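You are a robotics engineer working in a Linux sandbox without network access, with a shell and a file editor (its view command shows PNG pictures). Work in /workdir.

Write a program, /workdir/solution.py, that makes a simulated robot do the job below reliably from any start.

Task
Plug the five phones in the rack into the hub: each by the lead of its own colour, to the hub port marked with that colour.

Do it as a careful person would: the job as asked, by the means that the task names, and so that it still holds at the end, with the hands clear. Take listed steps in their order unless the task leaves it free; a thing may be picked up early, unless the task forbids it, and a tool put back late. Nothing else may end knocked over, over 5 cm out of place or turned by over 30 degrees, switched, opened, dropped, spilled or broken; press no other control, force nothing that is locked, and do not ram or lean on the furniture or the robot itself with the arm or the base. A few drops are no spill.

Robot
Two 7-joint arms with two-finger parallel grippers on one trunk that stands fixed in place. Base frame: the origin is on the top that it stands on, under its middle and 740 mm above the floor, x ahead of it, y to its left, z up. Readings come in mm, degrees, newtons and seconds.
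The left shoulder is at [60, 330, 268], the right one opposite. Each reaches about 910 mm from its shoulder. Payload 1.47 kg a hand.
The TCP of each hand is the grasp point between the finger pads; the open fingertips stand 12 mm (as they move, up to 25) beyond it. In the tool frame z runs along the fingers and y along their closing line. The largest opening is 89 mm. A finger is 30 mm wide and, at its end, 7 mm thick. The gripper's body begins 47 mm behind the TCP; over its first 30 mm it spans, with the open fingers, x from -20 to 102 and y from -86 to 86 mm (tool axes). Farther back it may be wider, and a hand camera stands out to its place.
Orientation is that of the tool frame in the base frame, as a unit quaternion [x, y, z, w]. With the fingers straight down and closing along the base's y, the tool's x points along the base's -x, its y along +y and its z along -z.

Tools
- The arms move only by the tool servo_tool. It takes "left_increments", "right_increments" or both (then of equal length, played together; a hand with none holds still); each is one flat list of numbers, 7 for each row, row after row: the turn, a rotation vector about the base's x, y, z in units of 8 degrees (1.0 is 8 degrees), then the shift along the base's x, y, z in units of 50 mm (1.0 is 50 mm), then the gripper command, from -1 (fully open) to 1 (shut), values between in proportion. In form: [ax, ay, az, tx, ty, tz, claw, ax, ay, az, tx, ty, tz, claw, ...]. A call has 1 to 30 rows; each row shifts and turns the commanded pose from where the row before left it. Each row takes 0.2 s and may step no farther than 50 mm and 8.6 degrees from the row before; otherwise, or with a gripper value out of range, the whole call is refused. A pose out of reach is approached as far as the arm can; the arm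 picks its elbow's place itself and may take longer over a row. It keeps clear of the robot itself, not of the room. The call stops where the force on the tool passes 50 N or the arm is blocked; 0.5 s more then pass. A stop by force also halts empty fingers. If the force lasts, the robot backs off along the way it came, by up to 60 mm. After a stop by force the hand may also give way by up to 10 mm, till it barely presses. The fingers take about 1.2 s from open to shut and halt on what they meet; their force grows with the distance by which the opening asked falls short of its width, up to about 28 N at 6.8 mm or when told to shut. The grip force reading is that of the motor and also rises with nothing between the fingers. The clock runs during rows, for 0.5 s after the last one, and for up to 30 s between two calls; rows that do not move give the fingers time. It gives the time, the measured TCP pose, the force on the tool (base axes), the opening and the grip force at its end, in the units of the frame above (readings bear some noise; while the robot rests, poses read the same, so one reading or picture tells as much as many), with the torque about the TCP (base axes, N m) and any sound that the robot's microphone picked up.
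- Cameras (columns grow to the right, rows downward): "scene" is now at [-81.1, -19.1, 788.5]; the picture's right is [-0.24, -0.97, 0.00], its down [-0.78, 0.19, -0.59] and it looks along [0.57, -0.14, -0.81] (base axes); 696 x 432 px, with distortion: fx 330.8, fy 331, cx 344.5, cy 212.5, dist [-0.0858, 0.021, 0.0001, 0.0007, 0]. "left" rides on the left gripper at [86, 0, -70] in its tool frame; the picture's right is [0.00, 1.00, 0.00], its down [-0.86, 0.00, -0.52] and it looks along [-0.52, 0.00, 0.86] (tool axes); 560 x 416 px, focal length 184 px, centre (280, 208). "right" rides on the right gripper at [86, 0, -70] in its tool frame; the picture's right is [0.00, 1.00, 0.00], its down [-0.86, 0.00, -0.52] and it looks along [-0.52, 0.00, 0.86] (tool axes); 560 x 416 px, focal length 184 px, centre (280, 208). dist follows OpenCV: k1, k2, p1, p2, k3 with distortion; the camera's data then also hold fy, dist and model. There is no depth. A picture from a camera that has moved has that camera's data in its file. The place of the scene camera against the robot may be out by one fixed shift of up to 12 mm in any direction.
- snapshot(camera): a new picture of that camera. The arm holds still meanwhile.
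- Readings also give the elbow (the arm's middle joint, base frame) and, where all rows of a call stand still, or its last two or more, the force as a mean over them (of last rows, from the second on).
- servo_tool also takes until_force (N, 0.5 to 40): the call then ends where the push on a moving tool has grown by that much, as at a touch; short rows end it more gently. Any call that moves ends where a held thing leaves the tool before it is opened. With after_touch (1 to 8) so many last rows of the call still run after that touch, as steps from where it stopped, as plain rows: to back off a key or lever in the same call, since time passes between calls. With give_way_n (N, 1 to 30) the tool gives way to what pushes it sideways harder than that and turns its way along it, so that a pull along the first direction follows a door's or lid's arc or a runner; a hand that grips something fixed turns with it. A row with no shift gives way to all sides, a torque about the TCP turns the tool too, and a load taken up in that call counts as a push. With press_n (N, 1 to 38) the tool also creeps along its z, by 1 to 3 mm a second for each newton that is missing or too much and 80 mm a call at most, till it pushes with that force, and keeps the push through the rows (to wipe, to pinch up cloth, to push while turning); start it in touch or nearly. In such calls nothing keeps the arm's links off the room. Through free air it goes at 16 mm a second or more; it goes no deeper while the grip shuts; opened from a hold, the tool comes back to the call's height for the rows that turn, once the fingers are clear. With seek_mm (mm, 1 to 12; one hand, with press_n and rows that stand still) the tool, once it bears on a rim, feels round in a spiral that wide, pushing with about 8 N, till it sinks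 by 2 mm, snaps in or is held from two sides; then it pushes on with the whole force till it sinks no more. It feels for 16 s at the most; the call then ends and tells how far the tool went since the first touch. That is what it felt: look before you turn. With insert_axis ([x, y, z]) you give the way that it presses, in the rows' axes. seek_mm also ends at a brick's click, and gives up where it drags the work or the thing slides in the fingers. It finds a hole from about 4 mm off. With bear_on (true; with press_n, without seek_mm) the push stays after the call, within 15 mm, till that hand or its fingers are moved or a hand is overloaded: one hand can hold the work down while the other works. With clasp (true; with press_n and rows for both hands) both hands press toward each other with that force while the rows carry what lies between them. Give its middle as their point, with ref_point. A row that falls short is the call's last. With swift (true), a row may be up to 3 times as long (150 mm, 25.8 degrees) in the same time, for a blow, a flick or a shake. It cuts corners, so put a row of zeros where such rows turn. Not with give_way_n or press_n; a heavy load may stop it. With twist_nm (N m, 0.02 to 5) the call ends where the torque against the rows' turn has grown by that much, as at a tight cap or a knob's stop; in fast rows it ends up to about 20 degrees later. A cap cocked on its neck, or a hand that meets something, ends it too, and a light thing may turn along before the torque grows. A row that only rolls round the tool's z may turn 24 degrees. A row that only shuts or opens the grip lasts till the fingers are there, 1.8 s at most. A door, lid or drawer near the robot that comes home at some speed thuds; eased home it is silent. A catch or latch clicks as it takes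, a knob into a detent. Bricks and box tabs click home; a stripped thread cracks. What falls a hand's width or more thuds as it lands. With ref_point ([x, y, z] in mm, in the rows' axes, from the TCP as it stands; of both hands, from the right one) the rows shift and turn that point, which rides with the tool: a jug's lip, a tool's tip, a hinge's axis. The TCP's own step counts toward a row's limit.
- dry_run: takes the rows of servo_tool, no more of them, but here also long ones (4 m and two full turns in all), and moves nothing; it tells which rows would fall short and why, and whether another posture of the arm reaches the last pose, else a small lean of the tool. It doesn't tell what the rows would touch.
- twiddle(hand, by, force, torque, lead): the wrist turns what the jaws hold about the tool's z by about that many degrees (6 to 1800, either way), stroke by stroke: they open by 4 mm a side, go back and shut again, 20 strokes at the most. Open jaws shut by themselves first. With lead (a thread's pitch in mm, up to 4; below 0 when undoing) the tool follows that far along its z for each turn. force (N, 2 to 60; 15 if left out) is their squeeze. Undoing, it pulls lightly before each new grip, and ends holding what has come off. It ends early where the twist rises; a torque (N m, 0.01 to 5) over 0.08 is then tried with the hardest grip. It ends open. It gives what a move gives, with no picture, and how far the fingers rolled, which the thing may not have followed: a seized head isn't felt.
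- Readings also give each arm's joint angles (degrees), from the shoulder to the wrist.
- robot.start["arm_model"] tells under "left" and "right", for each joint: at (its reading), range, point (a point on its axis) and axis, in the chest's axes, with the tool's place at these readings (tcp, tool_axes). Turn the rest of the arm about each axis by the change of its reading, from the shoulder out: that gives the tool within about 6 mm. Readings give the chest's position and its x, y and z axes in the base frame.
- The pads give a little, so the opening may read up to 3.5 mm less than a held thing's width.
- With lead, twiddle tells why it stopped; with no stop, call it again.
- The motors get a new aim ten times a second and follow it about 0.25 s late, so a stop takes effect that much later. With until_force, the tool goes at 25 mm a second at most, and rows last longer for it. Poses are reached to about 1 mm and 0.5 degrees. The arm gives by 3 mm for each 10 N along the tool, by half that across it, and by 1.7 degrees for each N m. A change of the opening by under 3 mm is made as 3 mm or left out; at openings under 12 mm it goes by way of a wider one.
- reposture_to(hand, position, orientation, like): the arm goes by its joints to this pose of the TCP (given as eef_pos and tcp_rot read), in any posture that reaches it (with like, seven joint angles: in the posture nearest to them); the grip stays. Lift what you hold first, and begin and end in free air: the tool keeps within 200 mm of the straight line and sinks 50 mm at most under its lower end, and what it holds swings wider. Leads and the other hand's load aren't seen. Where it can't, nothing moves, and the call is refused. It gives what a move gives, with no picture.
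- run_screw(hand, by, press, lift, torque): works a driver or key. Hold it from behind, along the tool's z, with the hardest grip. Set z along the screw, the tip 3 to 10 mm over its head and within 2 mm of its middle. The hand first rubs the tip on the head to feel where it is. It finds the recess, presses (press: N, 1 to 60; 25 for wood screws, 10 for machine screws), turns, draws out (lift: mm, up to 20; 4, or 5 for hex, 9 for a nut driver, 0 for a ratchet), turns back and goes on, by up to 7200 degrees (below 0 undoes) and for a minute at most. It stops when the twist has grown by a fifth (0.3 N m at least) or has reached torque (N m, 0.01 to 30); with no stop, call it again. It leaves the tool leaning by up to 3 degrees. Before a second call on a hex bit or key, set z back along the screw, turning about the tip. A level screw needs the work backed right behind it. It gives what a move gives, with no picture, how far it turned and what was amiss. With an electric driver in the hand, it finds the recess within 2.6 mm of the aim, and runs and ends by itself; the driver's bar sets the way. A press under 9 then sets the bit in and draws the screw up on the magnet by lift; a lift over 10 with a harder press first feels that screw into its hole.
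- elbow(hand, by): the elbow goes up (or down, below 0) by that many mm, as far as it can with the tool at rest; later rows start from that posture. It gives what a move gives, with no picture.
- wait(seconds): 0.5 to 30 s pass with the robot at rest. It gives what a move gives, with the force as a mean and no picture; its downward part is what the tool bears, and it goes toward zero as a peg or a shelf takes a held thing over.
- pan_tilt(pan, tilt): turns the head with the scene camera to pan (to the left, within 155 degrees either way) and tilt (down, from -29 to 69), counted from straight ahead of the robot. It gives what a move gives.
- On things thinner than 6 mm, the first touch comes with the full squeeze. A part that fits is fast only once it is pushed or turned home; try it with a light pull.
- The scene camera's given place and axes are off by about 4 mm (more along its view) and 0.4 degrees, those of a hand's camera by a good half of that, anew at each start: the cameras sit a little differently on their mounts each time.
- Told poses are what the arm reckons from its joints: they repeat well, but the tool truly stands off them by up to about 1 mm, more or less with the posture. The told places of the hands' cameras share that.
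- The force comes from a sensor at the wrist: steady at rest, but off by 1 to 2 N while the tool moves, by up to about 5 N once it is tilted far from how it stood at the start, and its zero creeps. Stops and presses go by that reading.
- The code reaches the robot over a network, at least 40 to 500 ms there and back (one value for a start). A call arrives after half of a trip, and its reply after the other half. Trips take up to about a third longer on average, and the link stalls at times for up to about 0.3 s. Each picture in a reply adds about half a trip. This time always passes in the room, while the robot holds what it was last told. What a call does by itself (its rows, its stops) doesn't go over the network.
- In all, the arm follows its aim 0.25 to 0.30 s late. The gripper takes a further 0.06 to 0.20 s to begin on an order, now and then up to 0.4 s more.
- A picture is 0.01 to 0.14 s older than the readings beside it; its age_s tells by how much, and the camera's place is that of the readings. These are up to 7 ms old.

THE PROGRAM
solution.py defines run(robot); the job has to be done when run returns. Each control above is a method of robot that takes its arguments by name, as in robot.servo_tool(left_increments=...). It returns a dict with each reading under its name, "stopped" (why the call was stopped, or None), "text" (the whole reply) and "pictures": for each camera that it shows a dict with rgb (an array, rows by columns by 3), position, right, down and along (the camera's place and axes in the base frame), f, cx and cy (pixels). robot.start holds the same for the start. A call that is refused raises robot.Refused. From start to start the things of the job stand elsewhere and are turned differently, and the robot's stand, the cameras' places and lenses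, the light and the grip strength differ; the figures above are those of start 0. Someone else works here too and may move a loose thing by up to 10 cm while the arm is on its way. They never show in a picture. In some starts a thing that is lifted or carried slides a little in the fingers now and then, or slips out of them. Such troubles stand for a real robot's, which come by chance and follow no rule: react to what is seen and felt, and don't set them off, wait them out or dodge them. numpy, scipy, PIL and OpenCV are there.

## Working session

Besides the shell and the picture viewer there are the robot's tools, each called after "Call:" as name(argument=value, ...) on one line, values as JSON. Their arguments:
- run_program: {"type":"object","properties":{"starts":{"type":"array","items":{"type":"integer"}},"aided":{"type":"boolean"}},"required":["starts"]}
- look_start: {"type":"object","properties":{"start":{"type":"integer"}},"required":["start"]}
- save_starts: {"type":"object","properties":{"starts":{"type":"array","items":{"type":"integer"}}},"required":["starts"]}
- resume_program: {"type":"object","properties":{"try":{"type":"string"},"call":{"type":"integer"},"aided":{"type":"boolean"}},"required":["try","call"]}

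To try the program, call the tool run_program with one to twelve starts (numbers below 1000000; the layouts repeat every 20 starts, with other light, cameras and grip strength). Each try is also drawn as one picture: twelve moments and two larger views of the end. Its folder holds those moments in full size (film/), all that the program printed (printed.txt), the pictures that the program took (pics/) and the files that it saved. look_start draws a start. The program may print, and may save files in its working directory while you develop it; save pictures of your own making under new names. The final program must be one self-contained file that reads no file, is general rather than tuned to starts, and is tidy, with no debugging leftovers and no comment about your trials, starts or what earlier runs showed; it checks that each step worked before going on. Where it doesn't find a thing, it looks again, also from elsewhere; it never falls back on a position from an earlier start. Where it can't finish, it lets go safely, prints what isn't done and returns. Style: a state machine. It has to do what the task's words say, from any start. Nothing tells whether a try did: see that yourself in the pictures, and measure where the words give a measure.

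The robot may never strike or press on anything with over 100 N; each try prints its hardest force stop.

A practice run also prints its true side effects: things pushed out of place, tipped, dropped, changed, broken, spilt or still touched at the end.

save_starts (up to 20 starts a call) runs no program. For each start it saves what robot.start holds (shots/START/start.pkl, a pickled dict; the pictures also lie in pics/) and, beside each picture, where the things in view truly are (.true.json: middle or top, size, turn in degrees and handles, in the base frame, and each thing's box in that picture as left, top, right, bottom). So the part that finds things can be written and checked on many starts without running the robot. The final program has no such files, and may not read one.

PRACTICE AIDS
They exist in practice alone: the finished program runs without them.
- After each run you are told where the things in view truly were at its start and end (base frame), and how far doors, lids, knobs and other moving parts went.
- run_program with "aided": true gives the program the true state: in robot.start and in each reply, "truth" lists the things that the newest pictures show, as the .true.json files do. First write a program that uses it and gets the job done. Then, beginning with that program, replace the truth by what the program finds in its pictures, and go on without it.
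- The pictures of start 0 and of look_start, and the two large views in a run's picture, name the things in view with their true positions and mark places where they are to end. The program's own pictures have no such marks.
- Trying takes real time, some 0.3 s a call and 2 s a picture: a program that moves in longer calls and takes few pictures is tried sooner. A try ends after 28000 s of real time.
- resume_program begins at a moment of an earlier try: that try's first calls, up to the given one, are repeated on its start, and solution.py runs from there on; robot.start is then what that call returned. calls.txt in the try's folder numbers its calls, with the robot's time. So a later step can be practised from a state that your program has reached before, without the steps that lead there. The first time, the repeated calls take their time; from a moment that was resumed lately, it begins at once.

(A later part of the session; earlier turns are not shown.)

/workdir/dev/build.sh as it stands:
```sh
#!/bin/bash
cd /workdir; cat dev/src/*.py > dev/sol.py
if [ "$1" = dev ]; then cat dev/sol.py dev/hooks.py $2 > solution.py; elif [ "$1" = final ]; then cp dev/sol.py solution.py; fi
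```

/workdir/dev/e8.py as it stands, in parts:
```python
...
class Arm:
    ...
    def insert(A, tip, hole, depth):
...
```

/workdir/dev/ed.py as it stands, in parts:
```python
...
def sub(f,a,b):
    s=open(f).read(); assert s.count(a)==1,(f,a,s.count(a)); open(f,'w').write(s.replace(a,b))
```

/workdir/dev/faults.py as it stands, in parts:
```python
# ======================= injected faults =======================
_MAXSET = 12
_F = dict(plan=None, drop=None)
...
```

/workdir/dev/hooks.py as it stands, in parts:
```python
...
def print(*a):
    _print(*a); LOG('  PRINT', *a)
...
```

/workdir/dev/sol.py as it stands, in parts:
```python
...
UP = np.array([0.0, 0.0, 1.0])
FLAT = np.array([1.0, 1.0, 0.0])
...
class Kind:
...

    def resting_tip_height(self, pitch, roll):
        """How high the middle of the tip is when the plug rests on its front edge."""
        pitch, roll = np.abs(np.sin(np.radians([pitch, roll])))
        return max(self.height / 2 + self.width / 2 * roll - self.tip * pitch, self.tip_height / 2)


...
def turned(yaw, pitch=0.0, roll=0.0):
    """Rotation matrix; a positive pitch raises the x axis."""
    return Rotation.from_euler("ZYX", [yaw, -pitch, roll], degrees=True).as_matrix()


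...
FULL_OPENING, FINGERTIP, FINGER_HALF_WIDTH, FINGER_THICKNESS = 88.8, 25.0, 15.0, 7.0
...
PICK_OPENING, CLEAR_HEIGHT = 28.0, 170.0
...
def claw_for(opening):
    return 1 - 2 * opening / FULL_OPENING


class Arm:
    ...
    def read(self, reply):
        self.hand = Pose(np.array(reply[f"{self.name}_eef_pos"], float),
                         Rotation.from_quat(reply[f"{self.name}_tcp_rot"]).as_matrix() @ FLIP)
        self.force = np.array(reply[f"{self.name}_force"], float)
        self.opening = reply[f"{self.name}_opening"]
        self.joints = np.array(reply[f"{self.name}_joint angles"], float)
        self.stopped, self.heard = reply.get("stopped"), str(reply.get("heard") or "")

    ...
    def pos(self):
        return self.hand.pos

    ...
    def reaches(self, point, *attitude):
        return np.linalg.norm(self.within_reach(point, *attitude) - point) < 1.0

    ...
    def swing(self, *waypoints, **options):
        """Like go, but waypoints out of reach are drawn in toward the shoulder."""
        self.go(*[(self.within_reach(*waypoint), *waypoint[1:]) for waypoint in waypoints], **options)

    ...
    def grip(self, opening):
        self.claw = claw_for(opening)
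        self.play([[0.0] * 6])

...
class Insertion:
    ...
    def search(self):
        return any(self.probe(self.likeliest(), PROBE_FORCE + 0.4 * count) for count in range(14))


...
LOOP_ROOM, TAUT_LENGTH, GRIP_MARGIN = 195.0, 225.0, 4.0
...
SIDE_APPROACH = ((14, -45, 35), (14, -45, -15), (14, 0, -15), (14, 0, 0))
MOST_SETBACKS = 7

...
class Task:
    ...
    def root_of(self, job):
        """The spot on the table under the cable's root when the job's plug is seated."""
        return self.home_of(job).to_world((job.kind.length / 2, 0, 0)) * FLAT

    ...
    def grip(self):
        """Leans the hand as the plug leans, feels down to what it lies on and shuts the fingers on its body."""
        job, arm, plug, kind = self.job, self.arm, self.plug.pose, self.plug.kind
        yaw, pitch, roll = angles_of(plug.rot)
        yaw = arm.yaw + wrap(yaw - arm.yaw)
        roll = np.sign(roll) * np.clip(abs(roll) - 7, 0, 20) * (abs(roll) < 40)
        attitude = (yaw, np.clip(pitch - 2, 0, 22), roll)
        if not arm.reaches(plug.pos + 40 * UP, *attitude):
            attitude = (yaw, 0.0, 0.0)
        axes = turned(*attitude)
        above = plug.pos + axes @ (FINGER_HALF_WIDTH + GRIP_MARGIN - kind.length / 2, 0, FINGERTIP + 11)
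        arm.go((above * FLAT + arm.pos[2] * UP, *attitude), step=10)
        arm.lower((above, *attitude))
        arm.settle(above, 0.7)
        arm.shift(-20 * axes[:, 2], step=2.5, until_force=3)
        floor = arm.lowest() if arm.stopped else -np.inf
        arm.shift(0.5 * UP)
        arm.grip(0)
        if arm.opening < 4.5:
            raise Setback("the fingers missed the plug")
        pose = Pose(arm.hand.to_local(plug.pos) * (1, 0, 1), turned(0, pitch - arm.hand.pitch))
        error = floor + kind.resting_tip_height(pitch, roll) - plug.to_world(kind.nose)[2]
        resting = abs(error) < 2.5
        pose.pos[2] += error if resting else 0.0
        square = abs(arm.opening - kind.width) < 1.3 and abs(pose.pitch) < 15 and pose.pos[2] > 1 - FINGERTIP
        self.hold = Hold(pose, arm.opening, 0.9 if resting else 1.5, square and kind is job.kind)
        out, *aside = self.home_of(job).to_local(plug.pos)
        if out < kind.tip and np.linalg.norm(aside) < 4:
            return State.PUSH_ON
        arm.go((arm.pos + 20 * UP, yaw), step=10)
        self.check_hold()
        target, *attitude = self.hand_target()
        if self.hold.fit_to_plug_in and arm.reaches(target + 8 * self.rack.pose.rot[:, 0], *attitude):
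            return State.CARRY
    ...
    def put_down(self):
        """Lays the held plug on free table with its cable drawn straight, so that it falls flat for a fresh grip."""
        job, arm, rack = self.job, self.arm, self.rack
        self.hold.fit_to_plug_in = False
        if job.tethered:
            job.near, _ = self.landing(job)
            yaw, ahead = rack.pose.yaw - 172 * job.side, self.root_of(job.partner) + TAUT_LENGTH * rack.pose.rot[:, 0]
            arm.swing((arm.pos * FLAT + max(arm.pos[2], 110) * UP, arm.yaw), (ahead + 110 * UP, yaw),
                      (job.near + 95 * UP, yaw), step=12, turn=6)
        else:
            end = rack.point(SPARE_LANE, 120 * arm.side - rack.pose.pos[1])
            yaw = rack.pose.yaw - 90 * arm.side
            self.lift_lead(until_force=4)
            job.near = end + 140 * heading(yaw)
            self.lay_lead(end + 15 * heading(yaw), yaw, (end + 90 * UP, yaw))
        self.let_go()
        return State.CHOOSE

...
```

```bash
cd /workdir; grep -n "FAULT\|PRINT" runs/026_start45/log.txt | cut -c1-200; awk '/FAULT drop \(.red/{f=1} f' runs/026_start45/log.txt | cut -c1-200 | head -120
```

```text
34:[102 162s]   FAULT miss ('green', 'small')
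35:[102 162s]   PRINT Setback in PUSH: injected miss
147:[467 688s]   PRINT Setback in GRIP: the fingers missed the plug
190:[594 869s]   FAULT drop ('red', 'small')
192:[596 878s]   FAULT dropped at [ 526.1 -115.5   61.7] [ 157.9 -174.4   61.7]
193:[598 881s]   PRINT Setback in CARRY: the right arm was held up
202:[618 909s]   PRINT Setback in GRIP: the fingers missed the plug
210:[637 936s]   PRINT Setback in GRIP: the fingers missed the plug
219:[657 964s]   PRINT Setback in GRIP: the fingers missed the plug
227:[679 995s]   PRINT Setback in GRIP: the fingers missed the plug
236:[699 1025s]   PRINT Setback in GRIP: the fingers missed the plug
250:[725 1063s]   PRINT Setback in PUT_DOWN: the right arm was held up
265:[736 1082s]   PRINT Not plugged in: the red lead to its phone
266:[736 1082s]   PRINT real 2992 cpu 26 sim 1082 calls 736 probes 16
[594 869s]   FAULT drop ('red', 'small')
[594 869s] CARRY red small r [ 576.8 -163.5   46.9] [  2  29  17 110 -12  42 -66]
[596 878s]   FAULT dropped at [ 526.1 -115.5   61.7] [ 157.9 -174.4   61.7]
[598 881s]   PRINT Setback in CARRY: the right arm was held up
[598 881s] RECOVER red small r [ 526.3 -115.7   61.7] [ 20  23   5 117  -2  42  35]
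[601 885s] FIND red small r [ 525.6 -116.1  170. ] [ 20  12   5 112  -1  56  35]
[605 888s]    rack True [399.7  81.6] -9.35
[605 888s]    plug small [ 522.  -122.     8.4] [11  5 20] 0.08 true [ 522.4 -122.4    7. ] [10  0  0] other None
[605 888s] INSPECT red small r [507.1 -45.5 210.4] [ 24  13   9 104  -2  63  34]
[612 897s]    plug small [ 520.6 -122.4    4.1] [11 -4 36] 0.06 true [ 522.4 -122.4    7. ] [10  0  0] other None
[612 897s] GRIP red small r [ 526.6 -120.3  114.7] [ 18  16   6 116  -2  48  15]
[618 909s]   STOP stopped in row 1 (right hand): the held thing left the tool; the commanded pose is now the measured one
[618 909s]   PRINT Setback in GRIP: the fingers missed the plug
[618 909s] RECOVER red small r [ 529.6 -131.    30.7] [  6  26  12 121  26  35 -16]
[621 914s] FIND red small r [ 530.3 -131.5  169.9] [ 19  11   4 113  -1  56  13]
[625 917s]    rack True [399.5  82.2] -9.21
[625 917s]    plug small [ 523.  -119.1    6.7] [ 8  7 16] 0.07 true [ 523.5 -119.6    7. ] [7 0 0] other None
[625 917s] INSPECT red small r [502.6 -50.4 210.3] [ 25  11   8 106  -2  63  34]
[632 926s]    plug small [ 522.2 -119.7    4.7] [ 7 -2 35] 0.05 true [ 523.5 -119.6    7. ] [7 0 0] other None
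[632 926s] GRIP red small r [ 527.7 -118.9  114.5] [ 20  16   5 116  -2  48  18]
[637 936s]   PRINT Setback in GRIP: the fingers missed the plug
[637 936s] RECOVER red small r [ 532.2 -128.3   30.9] [  7  26  11 121  28  34 -14]
[640 941s] FIND red small r [ 531.9 -128.8  170.3] [ 21  11   3 113  -1  56  16]
[644 944s]    rack True [400.  82.] -9.42
[644 944s]    plug small [ 523.1 -119.8    4. ] [ 8  7 15] 0.08 true [ 525.5 -119.6    7. ] [7 0 0] other None
[644 944s] INSPECT red small r [503.8 -47.9 209.8] [ 26  12   7 106  -2  63  34]
[652 956s]    plug small [ 524.3 -119.8    5.7] [ 7 -2 35] 0.06 true [ 525.5 -119.6    7. ] [7 0 0] other None
[652 956s] GRIP red small r [ 529.1 -119.1   49.8] [ 21  23   3 118  -2  38  18]
[657 964s]   STOP stopped in row 1 (right hand): the held thing left the tool; the commanded pose is now the measured one
[657 964s]   PRINT Setback in GRIP: the fingers missed the plug
[657 964s] RECOVER red small r [ 533.7 -127.5   31.2] [  3  26  15 121  24  33 -11]
[660 969s] FIND red small r [ 533.2 -127.6  171.4] [ 16  12   8 112  -2  56  18]
[664 972s]    rack True [399.7  81.7] -9.30
[664 972s]    plug small [ 524.5 -120.5    4.7] [ 9  9 11] 0.08 true [ 526.5 -120.5    7. ] [8 0 0] other None
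[664 972s] INSPECT red small r [504.  -49.7 208.9] [ 22  12  11 106  -3  63  34]
[672 985s]    plug small [ 525.3 -120.2    6. ] [ 8 -2 34] 0.06 true [ 526.5 -120.5    7. ] [8 0 0] other None
[672 985s] GRIP red small r [ 531.1 -119.    49.9] [ 17  24   7 118  -4  39  19]
[679 995s]   PRINT Setback in GRIP: the fingers missed the plug
[679 995s] RECOVER red small r [ 535.1 -127.9   30.7] [ -1  27  19 121  21  32 -10]
[682 1001s] FIND red small r [ 535.2 -126.7  169.7] [ 12  13  12 112  -3  56  18]
[686 1004s]    rack True [399.4  82. ] -9.13
[686 1004s]    plug small [ 528.  -119.8    8.7] [10 10  7] 0.08 true [ 528.5 -120.5    7. ] [9 0 0] other None
[686 1004s] INSPECT red small r [504.7 -50.5 210.1] [ 18  12  16 105  -4  63  34]
[694 1017s]    plug small [ 527.2 -120.2    5.8] [ 9 -8 35] 0.08 true [ 528.5 -120.5    7. ] [9 0 0] other None
[694 1017s] GRIP red small r [ 532.8 -119.    49.7] [ 14  24  10 117  -6  39  19]
[699 1025s]   STOP stopped in row 1 (right hand): the held thing left the tool; the commanded pose is now the measured one
[699 1025s]   PRINT Setback in GRIP: the fingers missed the plug
[699 1025s] RECOVER red small r [ 536.7 -127.4   31.3] [ -4  28  22 120  18  33  -9]
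[702 1030s] FIND red small r [ 536.4 -127.7  170. ] [  9  13  15 112  -4  56  17]
[706 1033s]    rack True [399.4  82.3] -9.18
[706 1033s]    plug small [ 527.9 -122.6    2.6] [13  9 10] 0.08 true [ 529.4 -122.3    7. ] [11  0  0] other None
[706 1033s] INSPECT red small r [509.  -49.1 210. ] [ 15  13  19 105  -4  63  35]
[714 1047s]    plug small [ 529.1 -122.2    6. ] [11 -5 38] 0.07 true [ 529.4 -122.3    7. ] [11  0  0] other None
[714 1047s] GRIP red small r [ 534.6 -121.4   50.7] [ 12  24  13 117  -8  39  18]
[723 1060s]    held [ -8.9   0.  -25.9] [ 0 -5  0] 12.9 False 1.5
[724 1060s]    inhand [ -8.9   0.  -25.9] [ 0 -5  0] true [ -8.2   0.5 -24.4] [0 0 0] 12.9
[724 1060s] PUT_DOWN red small r [ 539.7 -130.3   50.4] [ 12  25  11 116  -7  40  16]
[724 1060s]    landing [ 219.9 -208.3    0. ] -53.18428735342539
[725 1063s]   STOP stopped in row 10 (right hand): the held thing left the tool; the commanded pose is now the measured one
[725 1063s]   HEARD thud
[725 1063s]   PRINT Setback in PUT_DOWN: the right arm was held up
[725 1063s] RECOVER red small r [ 559.1 -111.9  110.1] [ 10  23  15 109  -8  50  -6]
[728 1067s] REVIEW  r [ 559.  -111.6  169.9] [  9  18  16 105  -6  58  -7]
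[730 1069s]    rack True [399.1  82.6] -9.65
[730 1069s]    seated? yellow flat True [ 0.3 -0.4  0. ] 0.12 true [1.4 0.2 0. ] [1 0 0]
[730 1069s]    seated? yellow small True [-0.1 -0.8  0. ] 0.23 true [ 1.5 -1.  -0.1] [ 0 -2  0]
[733 1076s]    rack True [400.4  82.5] -10.33
[733 1076s]    seated? green small True [-0.6  1.1  0. ] 0.12 true [ 0.3  1.8 -0.1] [ 3 -1  0]
[733 1076s]    seated? blue flat True [-0.3 -1.3  0. ] 0.11 true [ 0.8 -0.1  0. ] [-2  0  0]
[733 1076s]    seated? purple flat True [-0.5 -0.2  0. ] 0.08 true [ 0.5 -0.2  0. ] [-1  0  0]
[733 1076s]    seated? red flat True [-0.8 -1.   0. ] 0.07 true [1.1 0.3 0. ] [0 0 0]
[735 1079s]    rack True [399.8  82.4] -10.38
[735 1079s]    seated? green flat True [-0.8 -0.2  0. ] 0.07 true [0.5 1.  0. ] [1 0 0]
[735 1079s]    seated? blue small True [ 0.  -0.1  0. ] 0.06 true [ 0.1  1.2 -0.1] [-1 -2  0]
[735 1079s]    seated? purple small True [-0.4  0.5  0. ] 0.04 true [ 0.2  1.8 -0.1] [ 0 -1  0]
[736 1082s]   PRINT Not plugged in: the red lead to its phone
[736 1082s]   PRINT real 2992 cpu 26 sim 1082 calls 736 probes 16
```

```bash
cd /workdir; cat dev/hooks.py; cat dev/shim.py; cat dev/ed.py
```

```text
# ======================= dev hooks =======================
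import time as _time, traceback as _tb, pickle as _pk, sys as _sys
np.set_printoptions(precision=1, suppress=True, linewidth=250)
class _Spy:
    def __init__(s, robot):
        s.r = robot; s.start = robot.start; s.Refused = robot.Refused; s.T = {t['name']: t for t in robot.start.get('truth', [])}; s.t = 0; s.n = 0; s.fresh = {}; s.last = None
    def __getattr__(s, k):
        f = getattr(s.r, k)
        def g(**kw):
            r = f(**kw); s.n += 1; s.t = r.get('t', s.t)
            if k != 'snapshot': s.last = r
            if r.get('truth') and k == 'snapshot':
                s.fresh = {t['name']: t for t in r['truth']}; s.T.update(s.fresh)
            if r.get('stopped') and ('as was asked' not in r['stopped'] or kw.get('until_force') == 10): LOG('  STOP', r['stopped'][:200])
            if r.get('heard') and r['heard'] != 'snap': LOG('  HEARD', r['heard'])
            return r
        return g
_LOG = []; _S = None; _REC = []; _TR = []
def LOG(*a):
    _LOG.append(f'[{_S.n} {_S.t:.0f}s] ' + ' '.join(str(x) for x in a)); open('log.txt', 'a').write(_LOG[-1] + '\n')
def _true(colour, kind):
    t = _S.fresh.get(f'{colour} {kind.name} plug')
    if not t: return None
    R = turned(t['yaw'] - 90, 90 - t['tilt']); return Pose(np.array(t['centre']) + R[:, 0] * kind.tip / 2, R)
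def _ps(p): return 'None' if p is None else f'{p.pos} {angles_of(p.rot).round().astype(int)}'
def _wrap(cls, name, after=None, before=None):
    f = getattr(cls, name)
    def g(self, *a, **k):
        if before: before(self, *a)
        r = f(self, *a, **k)
        if after: after(self, r, *a)
        return r
    setattr(cls, name, g)
def look_at_hold(s):
    s.arm.look(); t = _true(s.job.colour, s.plug.kind); LOG('   inhand', _ps(s.hold.pose), 'true', _ps(t and s.arm.hand.relative(t)), s.arm.opening)
_wrap(Task, 'grip', lambda s, r: (LOG('   held', _ps(s.hold.pose), s.arm.opening, s.hold.fit_to_plug_in, s.hold.doubt), look_at_hold(s)))
_wrap(Task, 'aim', lambda s, r: look_at_hold(s))
for _st in State:
    if _st is not State.DONE and _st is not State.CHOOSE:
        _wrap(Task, _st.name.lower(), before=lambda s, _st=_st: LOG(_st.name, s.job.colour + ' ' + s.job.kind.name if s.job else '', s.arm.name[0], s.arm.pos, s.arm.joints.round().astype(int)))
def _seen(s, r):
    t = _true(s.job.colour, s.plug.kind); LOG('   plug', s.plug.kind.name, _ps(s.plug.pose), f'{s.plug.misfit:.2f}', 'true', _ps(t), 'other', s.other_end and _ps(s.other_end.pose))
_wrap(Task, 'find', _seen); _wrap(Task, 'inspect', _seen)
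_wrap(Task, 'calibrate', lambda s, r, arm, rough: LOG('   rack', _ps(r.pose), f'{r.pose.yaw:.2f}', arm.lens.pos, _S.T.get('flashing hub', {}).get('centre')))
_wrap(Task, 'list_jobs', lambda s, r: LOG('   leads', len(s.lead_places), [j.colour for j in s.jobs[::2]]))
_wrap(Task, 'update_rack', lambda s, r, *a: LOG('   rack', r, s.rack.pose.pos[:2], f'{s.rack.pose.yaw:.2f}'))
_wrap(Task, 'landing', lambda s, r, j: LOG('   landing', s.rack.pose.to_local(r[0]), r[1]))
_fp = fit_plug
def fit_plug(*a, **k):
    global _LAST
    _LAST = _fp(*a, **k); return _LAST
_wrap(Task, 'shows_seated', lambda s, r, j, p: LOG('   seated?', j.colour, j.kind.name, r, s.home_of(j).to_local(_LAST.pose.pos), f'{_LAST.misfit:.2f}', 'true', _ps((t := _true(j.colour, j.kind)) and s.home_of(j).relative(t))))
_ms = measure_socket
def measure_socket(p, rack, c):
    r = _ms(p, rack, c); LOG('   socket', r); return r
_pr = Insertion.press
def _press(s, lim):
    tr = []; pl = s.place; arm = s.arm; f0 = arm.force; m0 = np.array(_S.last[arm.name + '_moment']); want = turned(*s.attitude); p0 = pl()
    def place():
        p = pl(); tr.append(np.r_[p, (arm.force - f0) @ s.axes, (np.array(_S.last[arm.name + '_moment']) - m0) @ s.axes, Rotation.from_matrix(arm.hand.rot @ want.T).as_rotvec(degrees=True) @ s.axes, arm.opening]); return p
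    s.place = place
    try: r = None; r = _pr(s, lim); return r
    finally:
        del s.place; c = [x for x in tr if x[3] > 2.5] or tr
        if c: LOG('   probe', p0[1:], r, 'touch', c[0][:3], 'end', c[-1][:3], 'rest', (arm.force - f0) @ s.axes, 'F', ' '.join(f'{x[0]:.1f}:{x[3]:.0f}' for x in tr))
        _TR.append(dict(n=_S.n, job=(_TASK.job.colour, _TASK.job.kind.name), ok=r, tr=np.array(tr), nose=want @ _TASK.hold.pose.to_world(s.kind.nose) @ s.axes))
        arm.probes = getattr(arm, 'probes', 0) + 1
Insertion.press = _press
_look = Arm.look
def _look2(s):
    p = _look(s); P = lambda q: (q.pos, q.rot)
    names = []; f = _sys._getframe(1)
    while f and len(names) < 6: names.append(f.f_code.co_name); f = f.f_back
    j = _TASK.job; h = _TASK.hold
    _REC.append(dict(n=_S.n, arm=s.name, hand=P(p.hand), camera=P(p.camera), opening=p.opening, truth=dict(_S.fresh), where=[x for x in names if x not in ('g', '<lambda>')],
                     job=j and (j.colour, j.kind.name), held=h and (_TASK.plug.kind.name, P(h.pose)), rack=_TASK.rack and (P(_TASK.rack.pose), _TASK.rack.ports, _TASK.rack.phones)))
    return p
Arm.look = _look2
class _Abort(Exception): pass
_SET = [0]; _MAXSET = 7
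def _count(s):
    _SET[0] += 1
    if _SET[0] > _MAXSET: s.arm.look(); raise _Abort()
_wrap(Task, 'recover', before=_count)
_wrap(Task, 'put_down', before=_count)
_print = print
def print(*a):
    _print(*a); LOG('  PRINT', *a)
def run(robot):
    global _S, _TASK
    _S = _Spy(robot); task = _TASK = Task(_S); t0 = _time.time(); c0 = _time.process_time()
    try: task.run()
    except _Abort: print('aborted')
    except Exception: print(_tb.format_exc())
    _pk.dump(_REC, open('looks.pkl', 'wb')); _pk.dump(_TR, open('presses.pkl', 'wb'))
    print('real', int(_time.time() - t0), 'cpu', int(_time.process_time() - c0), 'sim', int(_S.t), 'calls', _S.n, 'probes', getattr(task.left, 'probes', 0) + getattr(task.right, 'probes', 0))
# ---- dev shim for resumed experiments
import pickle as _pk, sys as _sys
def resumed(robot, run_dir):
    R=_pk.load(open('/workdir/runs/'+run_dir+'/looks.pkl','rb'))
    st=dict(robot.wait(seconds=0.5)); pics={}
    class Rob:
        Refused=robot.Refused
        def __getattr__(s,k): return getattr(robot,k)
    rob=Rob(); rob.start=st
    st['pictures']={n:dict(position=[0,0,0],right=[1,0,0],down=[0,1,0],along=[0,0,1]) for n in('left','right')}
    t=Task(rob)
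    for arm in (t.left,t.right):
        r=[r for r in R if r['arm']==arm.name][-1]; arm.lens=Pose(*r['hand']).relative(Pose(*r['camera']))
    r=R[-1]; t.rack=Rack(Pose(*r['rack'][0]),r['rack'][1],r['rack'][2])
    return t
def goto(arm,pos,rot,step=12,turn=6,**k):
    rv=Rotation.from_matrix(rot@arm.hand.rot.T).as_rotvec(degrees=True); d=np.asarray(pos)-arm.pos
    n=int(max(np.linalg.norm(d)/step,np.linalg.norm(rv)/turn))+1
    arm.play([[*rv/n/8,*d/n/50]]*n,**k)
def measure(arm,colour,kind,pose):
    pics=[];yaw=arm.yaw+wrap(pose.yaw-arm.yaw)
    for x,y,z in((-45,50,85),(-45,-50,85),(6,0,45)):
        g=pose.pos+turned(yaw)@(x,y,z); arm.go((g*FLAT+max(g[2],arm.pos[2])*UP,yaw),(g,yaw),step=25); pics.append(arm.look())
    h=[p.gripper() for p in pics]
    pl=spot_plugs(pics[:2],colour,[kind],h[:2],pose.pos*FLAT); pl.sort(key=lambda f:np.linalg.norm(f[0].pose.pos-pose.pos)); p0=pl[0][0].pose
    fits=[fit_plug(pics,colour,kind,Pose(p0.pos*FLAT+6*UP,turned(p0.yaw,0,r)),(10,10,10,30,30,30),h) for r in(-90,0)]
    print('measure',[(f.pose.pos.round(1).tolist(),angles_of(f.pose.rot).round().tolist(),round(f.misfit,3)) for f in fits])
    return min(fits,key=lambda f:f.misfit).pose
G,P,R,PL,A,I,T,H=[f'/workdir/dev/src/{n}.py' for n in ('10_geometry','20_picture','30_rack','40_plug','50_arm','60_insert','70_task')]+['/workdir/dev/hooks.py']
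def sub(f,a,b):
    s=open(f).read(); assert s.count(a)==1,(f,a,s.count(a)); open(f,'w').write(s.replace(a,b))
```

```bash
cd /workdir; sed -n 132,162p runs/026_start45/log.txt | cut -c1-200; grep -h "STOP\|PRINT Setback" runs/026_start47/log.txt | cut -c1-250; python - <<'E'
import re,glob
# statistics of the fitted roll and pitch at INSPECT for tethered small plugs in runs 021,025,026
import numpy as np
rows=[]
for f in sorted(glob.glob('runs/02[156]_start*/log.txt')):
    L=open(f).read().split('\n')
    for i,l in enumerate(L):
        if '] INSPECT' in l and 'small' in l:
            m=re.search(r'plug small \[(.*?)\] \[(.*?)\] (\S+) true \[(.*?)\] \[(.*?)\]',L[i+1])
            if not m: continue
            p=list(map(float,m[1].split()));a=list(map(float,m[2].split()));tp=list(map(float,m[4].split()));ta=list(map(float,m[5].split()))
            nxt=' '.join(x for x in L[i+3:i+5]); o=re.search(r'held .*?\] \[.*?\] (\S+) (\S+)',nxt)
            rows.append((f[5:16],l.split()[3],a[1],a[2],p[2],tp[2],ta[1],o[1] if o else 'MISS',o[2] if o else ''))
print(len(rows))
for r in rows:
    if abs(r[3])>14 or r[7]=='MISS' or r[8]=='False' or r[6]>12: print(r)
E
```

```text
[422 624s] CARRY yellow flat r [ 368.2 -268.4   50.3] [ 54 -11 -46 160 -17  29  24]
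[422 624s]    landing [ 235.3 -242.5    0. ] -48.15535563481694
[427 639s] AIM yellow flat r [469.3 -35.5 164.8] [ 55  11 -20 115   4  55  43]
[428 639s]    rack True [399.3  82.6] -9.19
[430 642s]    inhand [ -6.7  -0.  -21.6] [ 0 -1  0] true [ -7.1  -0.6 -20.2] [0 0 0] 16.0
[430 642s] PUSH yellow flat r [463.9 -33.3 109.3] [ 54  15 -19 120   6  46  41]
[443 656s]    probe [-0.1 -0. ] True touch [-1.3 -0.6 -0.1] end [-9.6 -0.9  0.3] rest [ 2.4  2.6 -4.2] F 0.0:1 -0.7:2 -1.3:4 -2.5:6 -2.8:7 -2.9:10 -3.9:11 -4.6:12 -4.7:15 -6.5:16 -9.6:15
[443 656s] RELEASE yellow flat r [435.5 -29.3 109.6] [ 56  11 -18 125   4  44  45]
[448 661s]    seated? yellow flat True [-0.3 -1.5  0. ] 0.11 true [ 0.4 -0.2  0.1] [0 1 0]
[448 661s] FIND yellow small r [366.7 -17.8 169.4] [ 60  -2 -14 129  -1  53  55]
[452 666s]    rack True [398.7  82.8] -9.78
[452 666s]    plug small [ 607.1 -196.6    0.5] [123  -3 -10] 0.07 true [ 608.2 -197.     4. ] [121   0   0] other None
[452 666s] INSPECT yellow small r [ 569.8 -127.3  210.8] [ 46  17 -27 100   8  65  16]
[460 679s]    plug small [ 606.8 -196.2    4.4] [121  -4  24] 0.10 true [ 608.2 -197.     4. ] [121   0   0] other None
[460 679s] GRIP yellow small r [ 603.9 -191.    48.3] [  26   32  -13  106   10   44 -113]
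[467 688s]   PRINT Setback in GRIP: the fingers missed the plug
[467 688s] RECOVER yellow small r [ 609.7 -184.6   30.6] [  26   47  -13   82    6   69 -108]
[470 693s] FIND yellow small r [ 608.7 -185.2  170.2] [  26   22  -13   99    6   60 -110]
[474 700s]    rack True [398.1  82.4] -9.24
[474 700s]    plug small [ 602.1 -198.6    0.5] [122   0  -7] 0.05 true [ 603.2 -199.     4. ] [121   0   0] other None
[474 700s] INSPECT yellow small r [ 588.2 -127.2  209.8] [ 46  21 -29  95  11  66  14]
[482 713s]    plug small [ 603.4 -198.8    3.7] [121  -1  16] 0.08 true [ 603.2 -199.     4. ] [121   0   0] other None
[482 713s] GRIP yellow small r [ 600.8 -194.    47.3] [  27   31  -14  107   10   43 -114]
[490 725s]    held [ -8.6  -0.  -23.8] [ 0 -1  0] 12.9 True 0.9
[491 725s]    inhand [ -8.6  -0.  -23.8] [ 0 -1  0] true [ -9.1  -0.2 -23.1] [0 0 0] 12.9
[491 725s] CARRY yellow small r [ 601.4 -190.2   48.1] [  26   31  -13  106   10   44 -113]
[493 735s] AIM yellow small r [536.6 -29.2  74.2] [ 61  32 -32 105  21  48  28]
[495 736s]    socket (np.float64(-2.25), 0.7)
[496 736s]    inhand [ -8.6  -0.  -23.8] [ 0 -1  0] true [ -8.   -1.  -24.3] [0 0 0] 12.9
[496 736s] PUSH yellow small r [544.1 -29.9  72.5] [ 60  33 -32 104  22  48  27]
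[503 745s]    probe [-0.3 -0.2] False touch [ 0.4 -1.1  0.1] end [-0.1 -1.3  0.8] rest [ 3.3  0.2 -0.6] F 0.9:2 0.4:4 0.1:7 -0.0:10 -0.1:13
[235 376s]   PRINT Setback in CARRY: the right arm was held up
[405 640s]   PRINT Setback in CARRY: the right arm was held up
[541 862s]   STOP stopped in row 3 (right hand): the held thing left the tool; the commanded pose is now the measured one
[541 862s]   PRINT Setback in GRIP: the right arm was held up
211
('026_start42', 'green', -4.0, 24.0, 4.7, 6.0, 0.0, '12.9', 'False')
('026_start42', 'green', 2.0, 19.0, 7.1, 6.1, 2.0, '14.0', 'False')
('026_start42', 'green', 18.0, 0.0, 7.1, 7.0, 16.0, '12.3', 'True')
('026_start43', 'blue', 1.0, -19.0, 5.9, 6.0, 0.0, '12.9', 'False')
('026_start44', 'green', 26.0, 6.0, 6.4, 8.5, 26.0, '12.3', 'False')
('026_start44', 'green', 29.0, 12.0, 8.9, 9.9, 33.0, '12.3', 'False')
('026_start44', 'green', 35.0, -2.0, 12.6, 13.6, 48.0, '12.9', 'False')
('026_start44', 'green', 38.0, -7.0, 12.4, 12.3, 41.0, '12.3', 'False')
('026_start44', 'green', 41.0, -5.0, 11.0, 12.3, 42.0, '12.3', 'False')
('026_start44', 'green', 47.0, -1.0, 11.0, 13.7, 50.0, '12.3', 'False')
('026_start45', 'green', 21.0, 16.0, 7.1, 8.2, 20.0, '12.5', 'True')
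('026_start45', 'yellow', -4.0, 24.0, 4.4, 4.0, 0.0, 'MISS', '')
('026_start45', 'yellow', -1.0, 16.0, 3.7, 4.0, 0.0, '12.9', 'True')
('026_start45', 'red', -4.0, 36.0, 4.1, 7.0, 0.0, 'MISS', '')
('026_start45', 'red', -2.0, 35.0, 4.7, 7.0, 0.0, 'MISS', '')
('026_start45', 'red', -2.0, 35.0, 5.7, 7.0, 0.0, 'MISS', '')
('026_start45', 'red', -2.0, 34.0, 6.0, 7.0, 0.0, 'MISS', '')
('026_start45', 'red', -8.0, 35.0, 5.8, 7.0, 0.0, 'MISS', '')
('026_start45', 'red', -5.0, 38.0, 6.0, 7.0, 0.0, '12.9', 'False')
('026_start47', 'yellow', -20.0, 40.0, 13.0, 12.8, -20.0, '14.0', 'False')
('026_start47', 'yellow', 1.0, 19.0, 6.1, 6.0, 0.0, '12.4', 'True')
('026_start47', 'red', 8.0, 0.0, 5.4, 5.5, 9.0, 'MISS', '')
('026_start48', 'yellow', 0.0, 17.0, 4.4, 4.0, 0.0, '12.8', 'True')
```

```bash
cd /workdir; awk '/^\[5[0-9][0-9] /' runs/026_start47/log.txt | cut -c1-220 | head -60; grep -n "^54[01] \|^53[5-9] " runs/026_start47/calls.txt | cut -c1-400; sed -n 535,543p runs/026_start47/calls.txt | cut -c1-300
```

```text
[500 806s]    rack True [356.5  26.8] -1.70
[502 808s]    inhand [ -7.1  -0.  -20.9] [0 2 0] true [ -6.9  -0.2 -22.4] [ 0 -1  0] 16.0
[502 808s] PUSH red flat r [438.7 -27.1 108.9] [ 41  13  -3 121   3  47  38]
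[517 826s]    probe [-0.2 -0.2] True touch [-1.6 -0.3 -0. ] end [-8.6 -0.7  0.4] rest [-1.3  1.3  0. ] F -0.6:-0 -1.6:3 -2.6:5 -3.1:6 -3.5:8 -4.3:10 -4.5:11 -5.9:14 -6.0:17 -8.6:14
[517 826s] RELEASE red flat r [409.6 -27.2 108.7] [ 42   9  -2 126   3  46  40]
[522 832s]    seated? red flat True [-0.2 -0.7  0. ] 0.10 true [ 0.6 -0.6 -1.3] [ 0 -3  0]
[522 832s] FIND red small r [339.2 -25.3 169.6] [ 45  -6   2 134   0  52  49]
[526 837s]    rack True [357.1  27.3] -1.63
[526 837s]    plug small [ 564.8 -200.6    4.4] [101   1   3] 0.05 true [ 565.4 -200.6    5.5] [100   9   0] other None
[526 837s] INSPECT red small r [ 526.5 -137.   210.2] [ 32   8 -10 111   1  62  22]
[535 852s]    plug small [ 565.9 -201.     5.4] [100   8   0] 0.06 true [ 565.4 -200.6    5.5] [100   9   0] other None
[535 852s] GRIP red small r [ 564.8 -194.7   50.4] [ 28  26 -13 115   9  41 -91]
[541 862s]   STOP stopped in row 3 (right hand): the held thing left the tool; the commanded pose is now the measured one
[541 862s]   PRINT Setback in GRIP: the right arm was held up
[541 862s] RECOVER red small r [ 564.9 -195.3   47.8] [ 27  25 -13 116   9  39 -91]
[544 867s] FIND red small r [ 564.7 -195.4  170.7] [ 28  13 -14 110   4  56 -88]
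[548 872s]    rack True [358.2  26.9] -2.15
[548 872s]    plug small [ 564.2 -199.    11.5] [103   0  -5] 0.06 true [ 563.3 -199.6    5.5] [101   9   0] other None
[548 872s] INSPECT red small r [ 545.7 -126.3  210.4] [ 41  13 -20 105   4  64  20]
[557 886s]    plug small [ 563.2 -199.8    5.5] [101   8   4] 0.07 true [ 563.3 -199.6    5.5] [101   9   0] other None
[557 886s] GRIP red small r [ 563.4 -193.1   50. ] [ 28  25 -14 116   9  39 -92]
[563 896s]    held [ -8.7   0.  -20.6] [0 2 0] 12.4 True 0.9
[564 896s]    inhand [ -8.7   0.  -20.6] [0 2 0] true [ -8.3   0.7 -22. ] [-1  3  0] 12.4
[564 896s] CARRY red small r [ 562.6 -193.2   48.2] [ 30  26 -16 116  10  40 -93]
[566 905s] AIM red small r [ 508.2 -155.7   69.3] [ 51  20 -31 123  16  43  11]
[568 906s]    socket (np.float64(0.5), 0.7)
[569 906s]    inhand [ -8.7   0.  -20.6] [0 2 0] true [ -7.5  -0.3 -21.1] [0 3 0] 12.4
[569 906s] PUSH red small r [ 513.8 -155.1   68.9] [ 51  21 -31 122  17  43  11]
[585 925s]    probe [-0.2 -0.9] True touch [-0.7 -0.3  0.6] end [-8.8 -0.4  1.1] rest [ 2.2  1.  -0.6] F 0.2:1 -0.7:3 -2.1:5 -2.5:6 -3.1:9 -3.7:12 -3.9:14 -5.0:16 -5.1:18 -6.5:17 -8.8:18
[585 925s] RELEASE red small r [ 486.1 -153.8   69.8] [ 53  16 -31 127  14  42  14]
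[590 931s]    seated? red small True [-1.  -0.2  0. ] 0.04 true [-0.6  0.6  0. ] [0 0 0]
[590 931s] REVIEW  r [ 415.6 -150.9  169.7] [ 56 -11 -29 137  -7  52  34]
[592 933s]    rack True [356.4  26.2] -1.78
[592 933s]    seated? yellow flat True [-0.2  0.2  0. ] 0.12 true [0.3 1.1 0. ] [1 0 0]
[592 933s]    seated? yellow small True [-0.7  0.2  0. ] 0.23 true [ 0.4  0.6 -0.1] [ 0 -1  0]
[592 933s]    seated? red small True [-0.8 -0.3  0. ] 0.04 true [0.1 0.5 0. ] [0 0 0]
[595 940s]    rack True [356.1  27.1] -1.59
[595 940s]    seated? green small True [ 0.2 -0.2  0. ] 0.05 true [ 1.  -0.6 -0.1] [ 2 -1  0]
[595 940s]    seated? blue flat True [-0.3 -1.1  0. ] 0.07 true [ 1.5 -1.1  0. ] [-1  0  0]
[595 940s]    seated? purple flat True [-0.2 -0.9  0. ] 0.07 true [ 1. -1.  0.] [-1  0  0]
[595 940s]    seated? red flat True [-0.4 -0.6  0. ] 0.05 true [ 0.9  0.1 -0.1] [ 1 -1  0]
[597 943s]    rack True [356.2  26.6] -1.98
[597 943s]    seated? green flat True [-0.7  0.2  0. ] 0.05 true [0.7 1.1 0. ] [2 0 0]
[597 943s]    seated? blue small True [ 0.3 -0.2  0. ] 0.06 true [ 0.8  0.7 -0.1] [-1 -1  0]
[597 943s]    seated? purple small True [-0.2  0.6  0. ] 0.03 true [ 0.8  0.8 -0.1] [ 0 -1  0]
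[598 946s]   PRINT All five phones are plugged into the hub.
[598 946s]   PRINT real 2721 cpu 23 sim 946 calls 598 probes 10
535:535 852.4 s snapshot
536:536 853.9 s servo_tool
537:537 855.1 s servo_tool
538:538 857.7 s servo_tool
539:539 858.7 s servo_tool
540:540 860.4 s servo_tool
541:541 862.0 s servo_tool
535 852.4 s snapshot
536 853.9 s servo_tool
537 855.1 s servo_tool
538 857.7 s servo_tool
539 858.7 s servo_tool
540 860.4 s servo_tool
541 862.0 s servo_tool
542 863.4 s wait
543 864.8 s servo_tool
```

```bash
cd /workdir; for s in 42 43 47; do echo == $s; grep -A28 "FAULT \(miss\|drop\) ('[a-z]*', 'small" runs/026_start$s/log.txt | grep -v "rack \|probe" | cut -c1-170; done
```

```text
== 42
[95 136s]   FAULT drop ('green', 'small')
[95 136s] CARRY green small r [546.3  48.7  45.6] [ 28  41  12  90 -10  50 -58]
[96 142s]   FAULT dropped at [535.5  63.4 103.3] [198.2 -40.6 103.3]
[98 145s]   PRINT Setback in CARRY: the right arm was held up
[98 145s] RECOVER green small r [535.3  62.4 103.3] [43 36 -5 88  3 57 39]
[101 149s] FIND green small r [534.7  62.9 170.2] [44 31 -5 84  3 65 39]
[105 151s]    plug small [498.6  34.1   3.6] [52  6  6] 0.06 true [499.2  34.8   6. ] [52  0  0] other None
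[105 151s] INSPECT green small r [516.3 132.5 209.8] [47 38 -3 66  2 76 45]
[113 164s]    plug small [499.6  34.7   4.7] [53 -4 24] 0.07 true [499.2  34.8   6. ] [52  0  0] other None
[113 164s] GRIP green small r [504.   39.2  49.7] [ 39  33   0 102   0  45 -12]
[120 174s]    held [ -8.2  -0.  -27.1] [ 0 -4  0] 12.9 False 0.9
[121 174s]    inhand [ -8.2  -0.  -27.1] [ 0 -4  0] true [ -8.7   0.3 -24.9] [0 0 0] 12.9
[121 174s] PUT_DOWN green small r [510.6  36.3  51. ] [ 38  34   1 101   0  45 -14]
[121 174s]    landing [244.5 -21.8   0. ] -40.802734982045436
[125 189s] FIND green small r [583.7  77.6 169.2] [  24   45   23   65  -17   74 -119]
[129 195s]    plug small [587.2  76.4   5. ] [113   2  12] 0.05 true [587.6  76.2   6.1] [113   2   0] other None
[129 195s] INSPECT green small r [557.8 141.3 211.2] [45 51 -2 43  2 85 43]
[137 207s]    plug small [587.9  77.3   7.1] [113   2  19] 0.09 true [587.6  76.2   6.1] [113   2   0] other None
[137 207s] GRIP green small r [586.2  83.4  52.2] [ 30  52  12  71 -12  59 -69]
[143 215s]    held [ -9.   0. -18.] [0 2 0] 14.0 False 1.5
[144 215s]    inhand [ -9.   0. -18.] [0 2 0] true [ -9.5  -0.3 -19.2] [1 2 0] 14.0
[144 215s] PUT_DOWN green small r [583.6  84.8  44.3] [ 30  52  13  71 -12  58 -69]
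[144 215s]    landing [196.5 -73.3   0. ] -59.07039292858586
[148 229s] FIND green small r [529.9  31.4 170.1] [  17   29   26   91  -13   64 -119]
[152 236s]    plug small [538.7  29.7   8.9] [133   9   4] 0.06 true [538.7  29.5   7. ] [132  16   0] other None
[152 236s] INSPECT green small r [510.  102.  211.7] [41 32  5 76 -3 72 46]
== 43
[194 278s]   FAULT drop ('blue', 'small')
[194 278s] CARRY blue small l [609.5 211.1  45.5] [  26   32  -16  105   12   44 -112]
[195 283s]   FAULT dropped at [594.1 186.8 103.8] [201.8 136.  103.8]
[197 286s]   PRINT Setback in CARRY: the left arm was held up
[197 286s] RECOVER blue small l [594.1 186.7 103.5] [ 42  27 -31 106  17  51 -27]
[200 290s] FIND blue small l [593.7 186.2 169.8] [ 45  22 -34 102  14  60 -25]
[204 293s]    plug small [578.  210.    9.8] [-68  12 -11] 0.04 true [577.1 210.7   6. ] [-71   0   0] other None
[204 293s] INSPECT blue small l [575.3 117.4 210.1] [ 55  21 -38  98  14  66  13]
[212 304s]    plug small [576.6 210.3   5.9] [-71   1 -19] 0.06 true [577.1 210.7   6. ] [-71   0   0] other None
[212 304s] GRIP blue small l [579.5 204.5  50.2] [ 37  29 -25 113  18  42 -69]
[219 314s]    held [ -8.2  -0.  -24.8] [0 2 0] 12.9 False 0.9
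[220 314s]    inhand [ -8.2  -0.  -24.8] [0 2 0] true [ -8.4  -0.6 -23.3] [0 0 0] 12.9
[220 314s] PUT_DOWN blue small l [584.5 204.9  49.3] [ 36  30 -24 111  17  43 -69]
[220 314s]    landing [244.5 125.8   0. ] 32.5263875631746
[225 331s] FIND blue small l [637.6 177.  170.9] [  18   27   -4   90    2   63 -160]
[229 337s]    plug small [648.1 179.1   7.6] [-142    5   -1] 0.04 true [647.3 178.9   4.3] [-142    5    0] other None
[229 337s] INSPECT blue small l [618.4 107.5 210.2] [ 44  29 -29  84  14  70  13]
[238 351s]    plug small [648.1 179.2   4.6] [-142    7    1] 0.07 true [647.3 178.9   4.3] [-142    5    0] other None
[238 351s] GRIP blue small l [643.8 175.5  49.5] [  19   38   -5   94    4   48 -129]
[247 362s]    held [ -8.7   0.  -20.6] [0 2 0] 12.6 True 0.9
[248 362s]    inhand [ -8.7   0.  -20.6] [0 2 0] true [ -7.8  -0.3 -21.2] [0 0 0] 12.6
[248 362s] CARRY blue small l [642.3 175.8  47.2] [  18   38   -4   95    4   48 -129]
[250 373s] AIM blue small l [547.1 141.2  68.7] [ 46  26 -27 114  17  46   7]
[252 374s]    socket (np.float64(-1.4875), 1.1)
[253 374s]    inhand [ -8.7   0.  -20.6] [0 2 0] true [ -8.4   0.4 -21.3] [ 0 -3  0] 12.6
[253 374s] PUSH blue small l [554.4 141.1  69.8] [ 46  27 -27 112  17  47   8]
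== 47
[401 627s]   FAULT drop ('yellow', 'small')
[401 627s] CARRY yellow small r [ 594.1 -218.    46.2] [   6   28    6  111   -4   41 -112]
[403 636s]   FAULT dropped at [509.4 -99.8  55.6] [ 156.2 -120.4   55.6]
[405 640s]   PRINT Setback in CARRY: the right arm was held up
[405 640s] RECOVER yellow small r [509.7 -99.9  56. ] [ 36  22 -10 118   7  42  24]
[408 644s] FIND yellow small r [ 509.3 -100.2  170.2] [ 37  10 -11 115   2  55  28]
[412 648s]    plug small [ 498.  -105.7   11.1] [12 -8 -5] 0.08 true [ 499.3 -105.3   12.8] [ -6 -20   0] other None
[412 648s] INSPECT yellow small r [490.2 -29.5 209.3] [ 41  12  -6 106   1  63  34]
[419 658s]    plug small [ 498.8 -104.9   13. ] [ 10 -20  40] 0.05 true [ 499.3 -105.3   12.8] [ -6 -20   0] other None
[419 658s] GRIP yellow small r [ 505.5 -103.3  114.7] [ 35  14  -8 120   2  46  16]
[426 671s]    held [ -8.9   0.  -20.1] [  0 -20   0] 14.0 False 1.5
[427 671s]    inhand [ -8.9   0.  -20.1] [  0 -20   0] true [ -8.6  -0.3 -20.3] [ -7 -20   0] 14.0
[427 671s] PUT_DOWN yellow small r [ 508.8 -110.    52.1] [ 42  22 -16 121   9  38  10]
[427 671s]    landing [ 244.5 -229.8    0. ] -35.584106539943875
[432 690s] FIND yellow small r [ 593.1 -211.   169.8] [   4   18   10  104   -3   58 -156]
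[436 698s]    plug small [ 598.2 -216.     4.7] [126   0  -4] 0.05 true [ 598.  -216.1    6. ] [124   0   0] other None
[436 698s] INSPECT yellow small r [ 576.5 -138.   209.6] [23 16 -3 99  1 65 19]
[444 711s]    plug small [ 598.  -216.4    6.1] [124   1  19] 0.06 true [ 598.  -216.1    6. ] [124   0   0] other None
[444 711s] GRIP yellow small r [ 595.4 -211.5   51. ] [   9   29    4  109   -3   43 -110]
[451 722s]    held [ -9.4  -0.  -23.9] [0 1 0] 12.4 True 0.9
[452 722s]    inhand [ -9.4  -0.  -23.9] [0 1 0] true [ -8.4  -0.  -24.5] [0 0 0] 12.4
[452 722s] CARRY yellow small r [ 596.4 -207.1   49.5] [  10   29    3  109   -2   42 -109]
[454 732s] AIM yellow small r [510.1 -64.8  73.2] [ 41  22 -11 115   7  43  27]
[456 733s]    socket (np.float64(-0.85), 1.1)
[457 733s]    inhand [ -9.4  -0.  -23.9] [0 1 0] true [ -8.7  -0.4 -24.6] [0 0 0] 12.8
[457 733s] PUSH yellow small r [516.7 -65.   72.3] [ 40  24 -11 113   7  45  27]
```

```bash
cd /workdir; cp -r dev/src dev/src_026
python - <<'E'
import sys; sys.path.insert(0,'dev')
from ed import *
sub(T,'''        roll = np.sign(roll) * np.clip(abs(roll) - 7, 0, 20) * (abs(roll) < 40)
        attitude = (yaw, np.clip(pitch - 2, 0, 22), roll)
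        if not arm.reaches(plug.pos + 40 * UP, *attitude):
            attitude = (yaw, 0.0, 0.0)
        axes = turned(*attitude)
''','''        possible = min(abs(roll), kind.greatest_roll(plug.pos[2] + 0.7))
        roll = np.sign(roll) * np.clip(possible - 7, 0, 16) * (abs(roll) < 30 and job.setbacks % 2 == 0)
        attitude = (yaw, np.clip(pitch - 2, 0, 22), roll)
        if not arm.reaches(plug.pos + 40 * UP, *attitude):
            attitude = (yaw, 0.0, 0.0)
        axes, arm.claw = turned(*attitude), claw_for(PICK_OPENING - 0.4 * abs(attitude[2]))
''')
sub(G,'''    def resting_tip_height(self, pitch, roll):''','''    def greatest_roll(self, z):
        """About how far the body can be rolled with its middle this high over the table."""
        return np.degrees((2 * z - self.height) / self.width)

    def resting_tip_height(self, pitch, roll):''')
sub(T,'''        square = abs(arm.opening - kind.width) < 1.3 and abs(pose.pitch) < 15 and pose.pos[2] > 1 - FINGERTIP
''','''        square = kind.fills(arm.opening) and abs(pose.pitch) < 15 and pose.pos[2] > 1 - FINGERTIP
''')
sub(G,'''    def greatest_roll(self, z):''','''    def fills(self, opening):
        """Whether fingers this far apart hold the body flat by its sides."""
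        return -1.3 < opening - self.width < 1.0

    def greatest_roll(self, z):''')
sub(T,'''        """Lays the held plug on free table with its cable drawn straight, so that it falls flat for a fresh grip."""
''','''        """Lays the held plug on free table for a fresh grip; one on edge falls flat if set in line with its cable."""
''')
sub(T,'''            yaw, ahead = rack.pose.yaw - 172 * job.side, self.root_of(job.partner) + TAUT_LENGTH * rack.pose.rot[:, 0]
            arm.swing((arm.pos * FLAT + max(arm.pos[2], 110) * UP, arm.yaw), (ahead + 110 * UP, yaw),
                      (job.near + 95 * UP, yaw), step=12, turn=6)
''','''            ahead = self.root_of(job.partner) + TAUT_LENGTH * rack.pose.rot[:, 0]
            yaw, pitch = rack.pose.yaw - 172 * job.side, 0.0
            if job.kind.fills(arm.opening):
                yaw = rack.pose.yaw - (100 + 15 * (job.setbacks % 3)) * job.side
                pitch = np.clip(-self.hold.pose.pitch, -20, 20)
            arm.swing((arm.pos * FLAT + max(arm.pos[2], 110) * UP, arm.yaw), (ahead + 110 * UP, yaw),
                      (job.near + 95 * UP, yaw, pitch), step=12, turn=6)
''')
sub(T,'MOST_SETBACKS = 7','MOST_SETBACKS = 10')
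E
grep -h " held " runs/02[156]_start*/log.txt | awk '{print $(NF-2), $(NF-1)}' | sort | uniq -c
```

```text
     27 12.2 True
      5 12.3 False
     42 12.3 True
     45 12.4 True
     53 12.5 True
      5 12.6 True
      4 12.7 True
      7 12.8 True
      4 12.9 False
     10 12.9 True
      2 14.0 False
     10 15.8 True
     27 15.9 True
    108 16.0 True
     41 16.1 True
      1 7.5 False
      1 7.7 False
      1 8.4 False
      1 8.9 False
      5 the measured
     11 was held
```

```bash
cd /workdir; sed -i "s/_NF = 2/_NF = 3/; s/^_MAXSET = 12/_MAXSET = 22/" dev/faults.py; bash dev/build.sh dev dev/faults.py; python -c "import ast;ast.parse(open('solution.py').read())"
```

```text
(no output)
```

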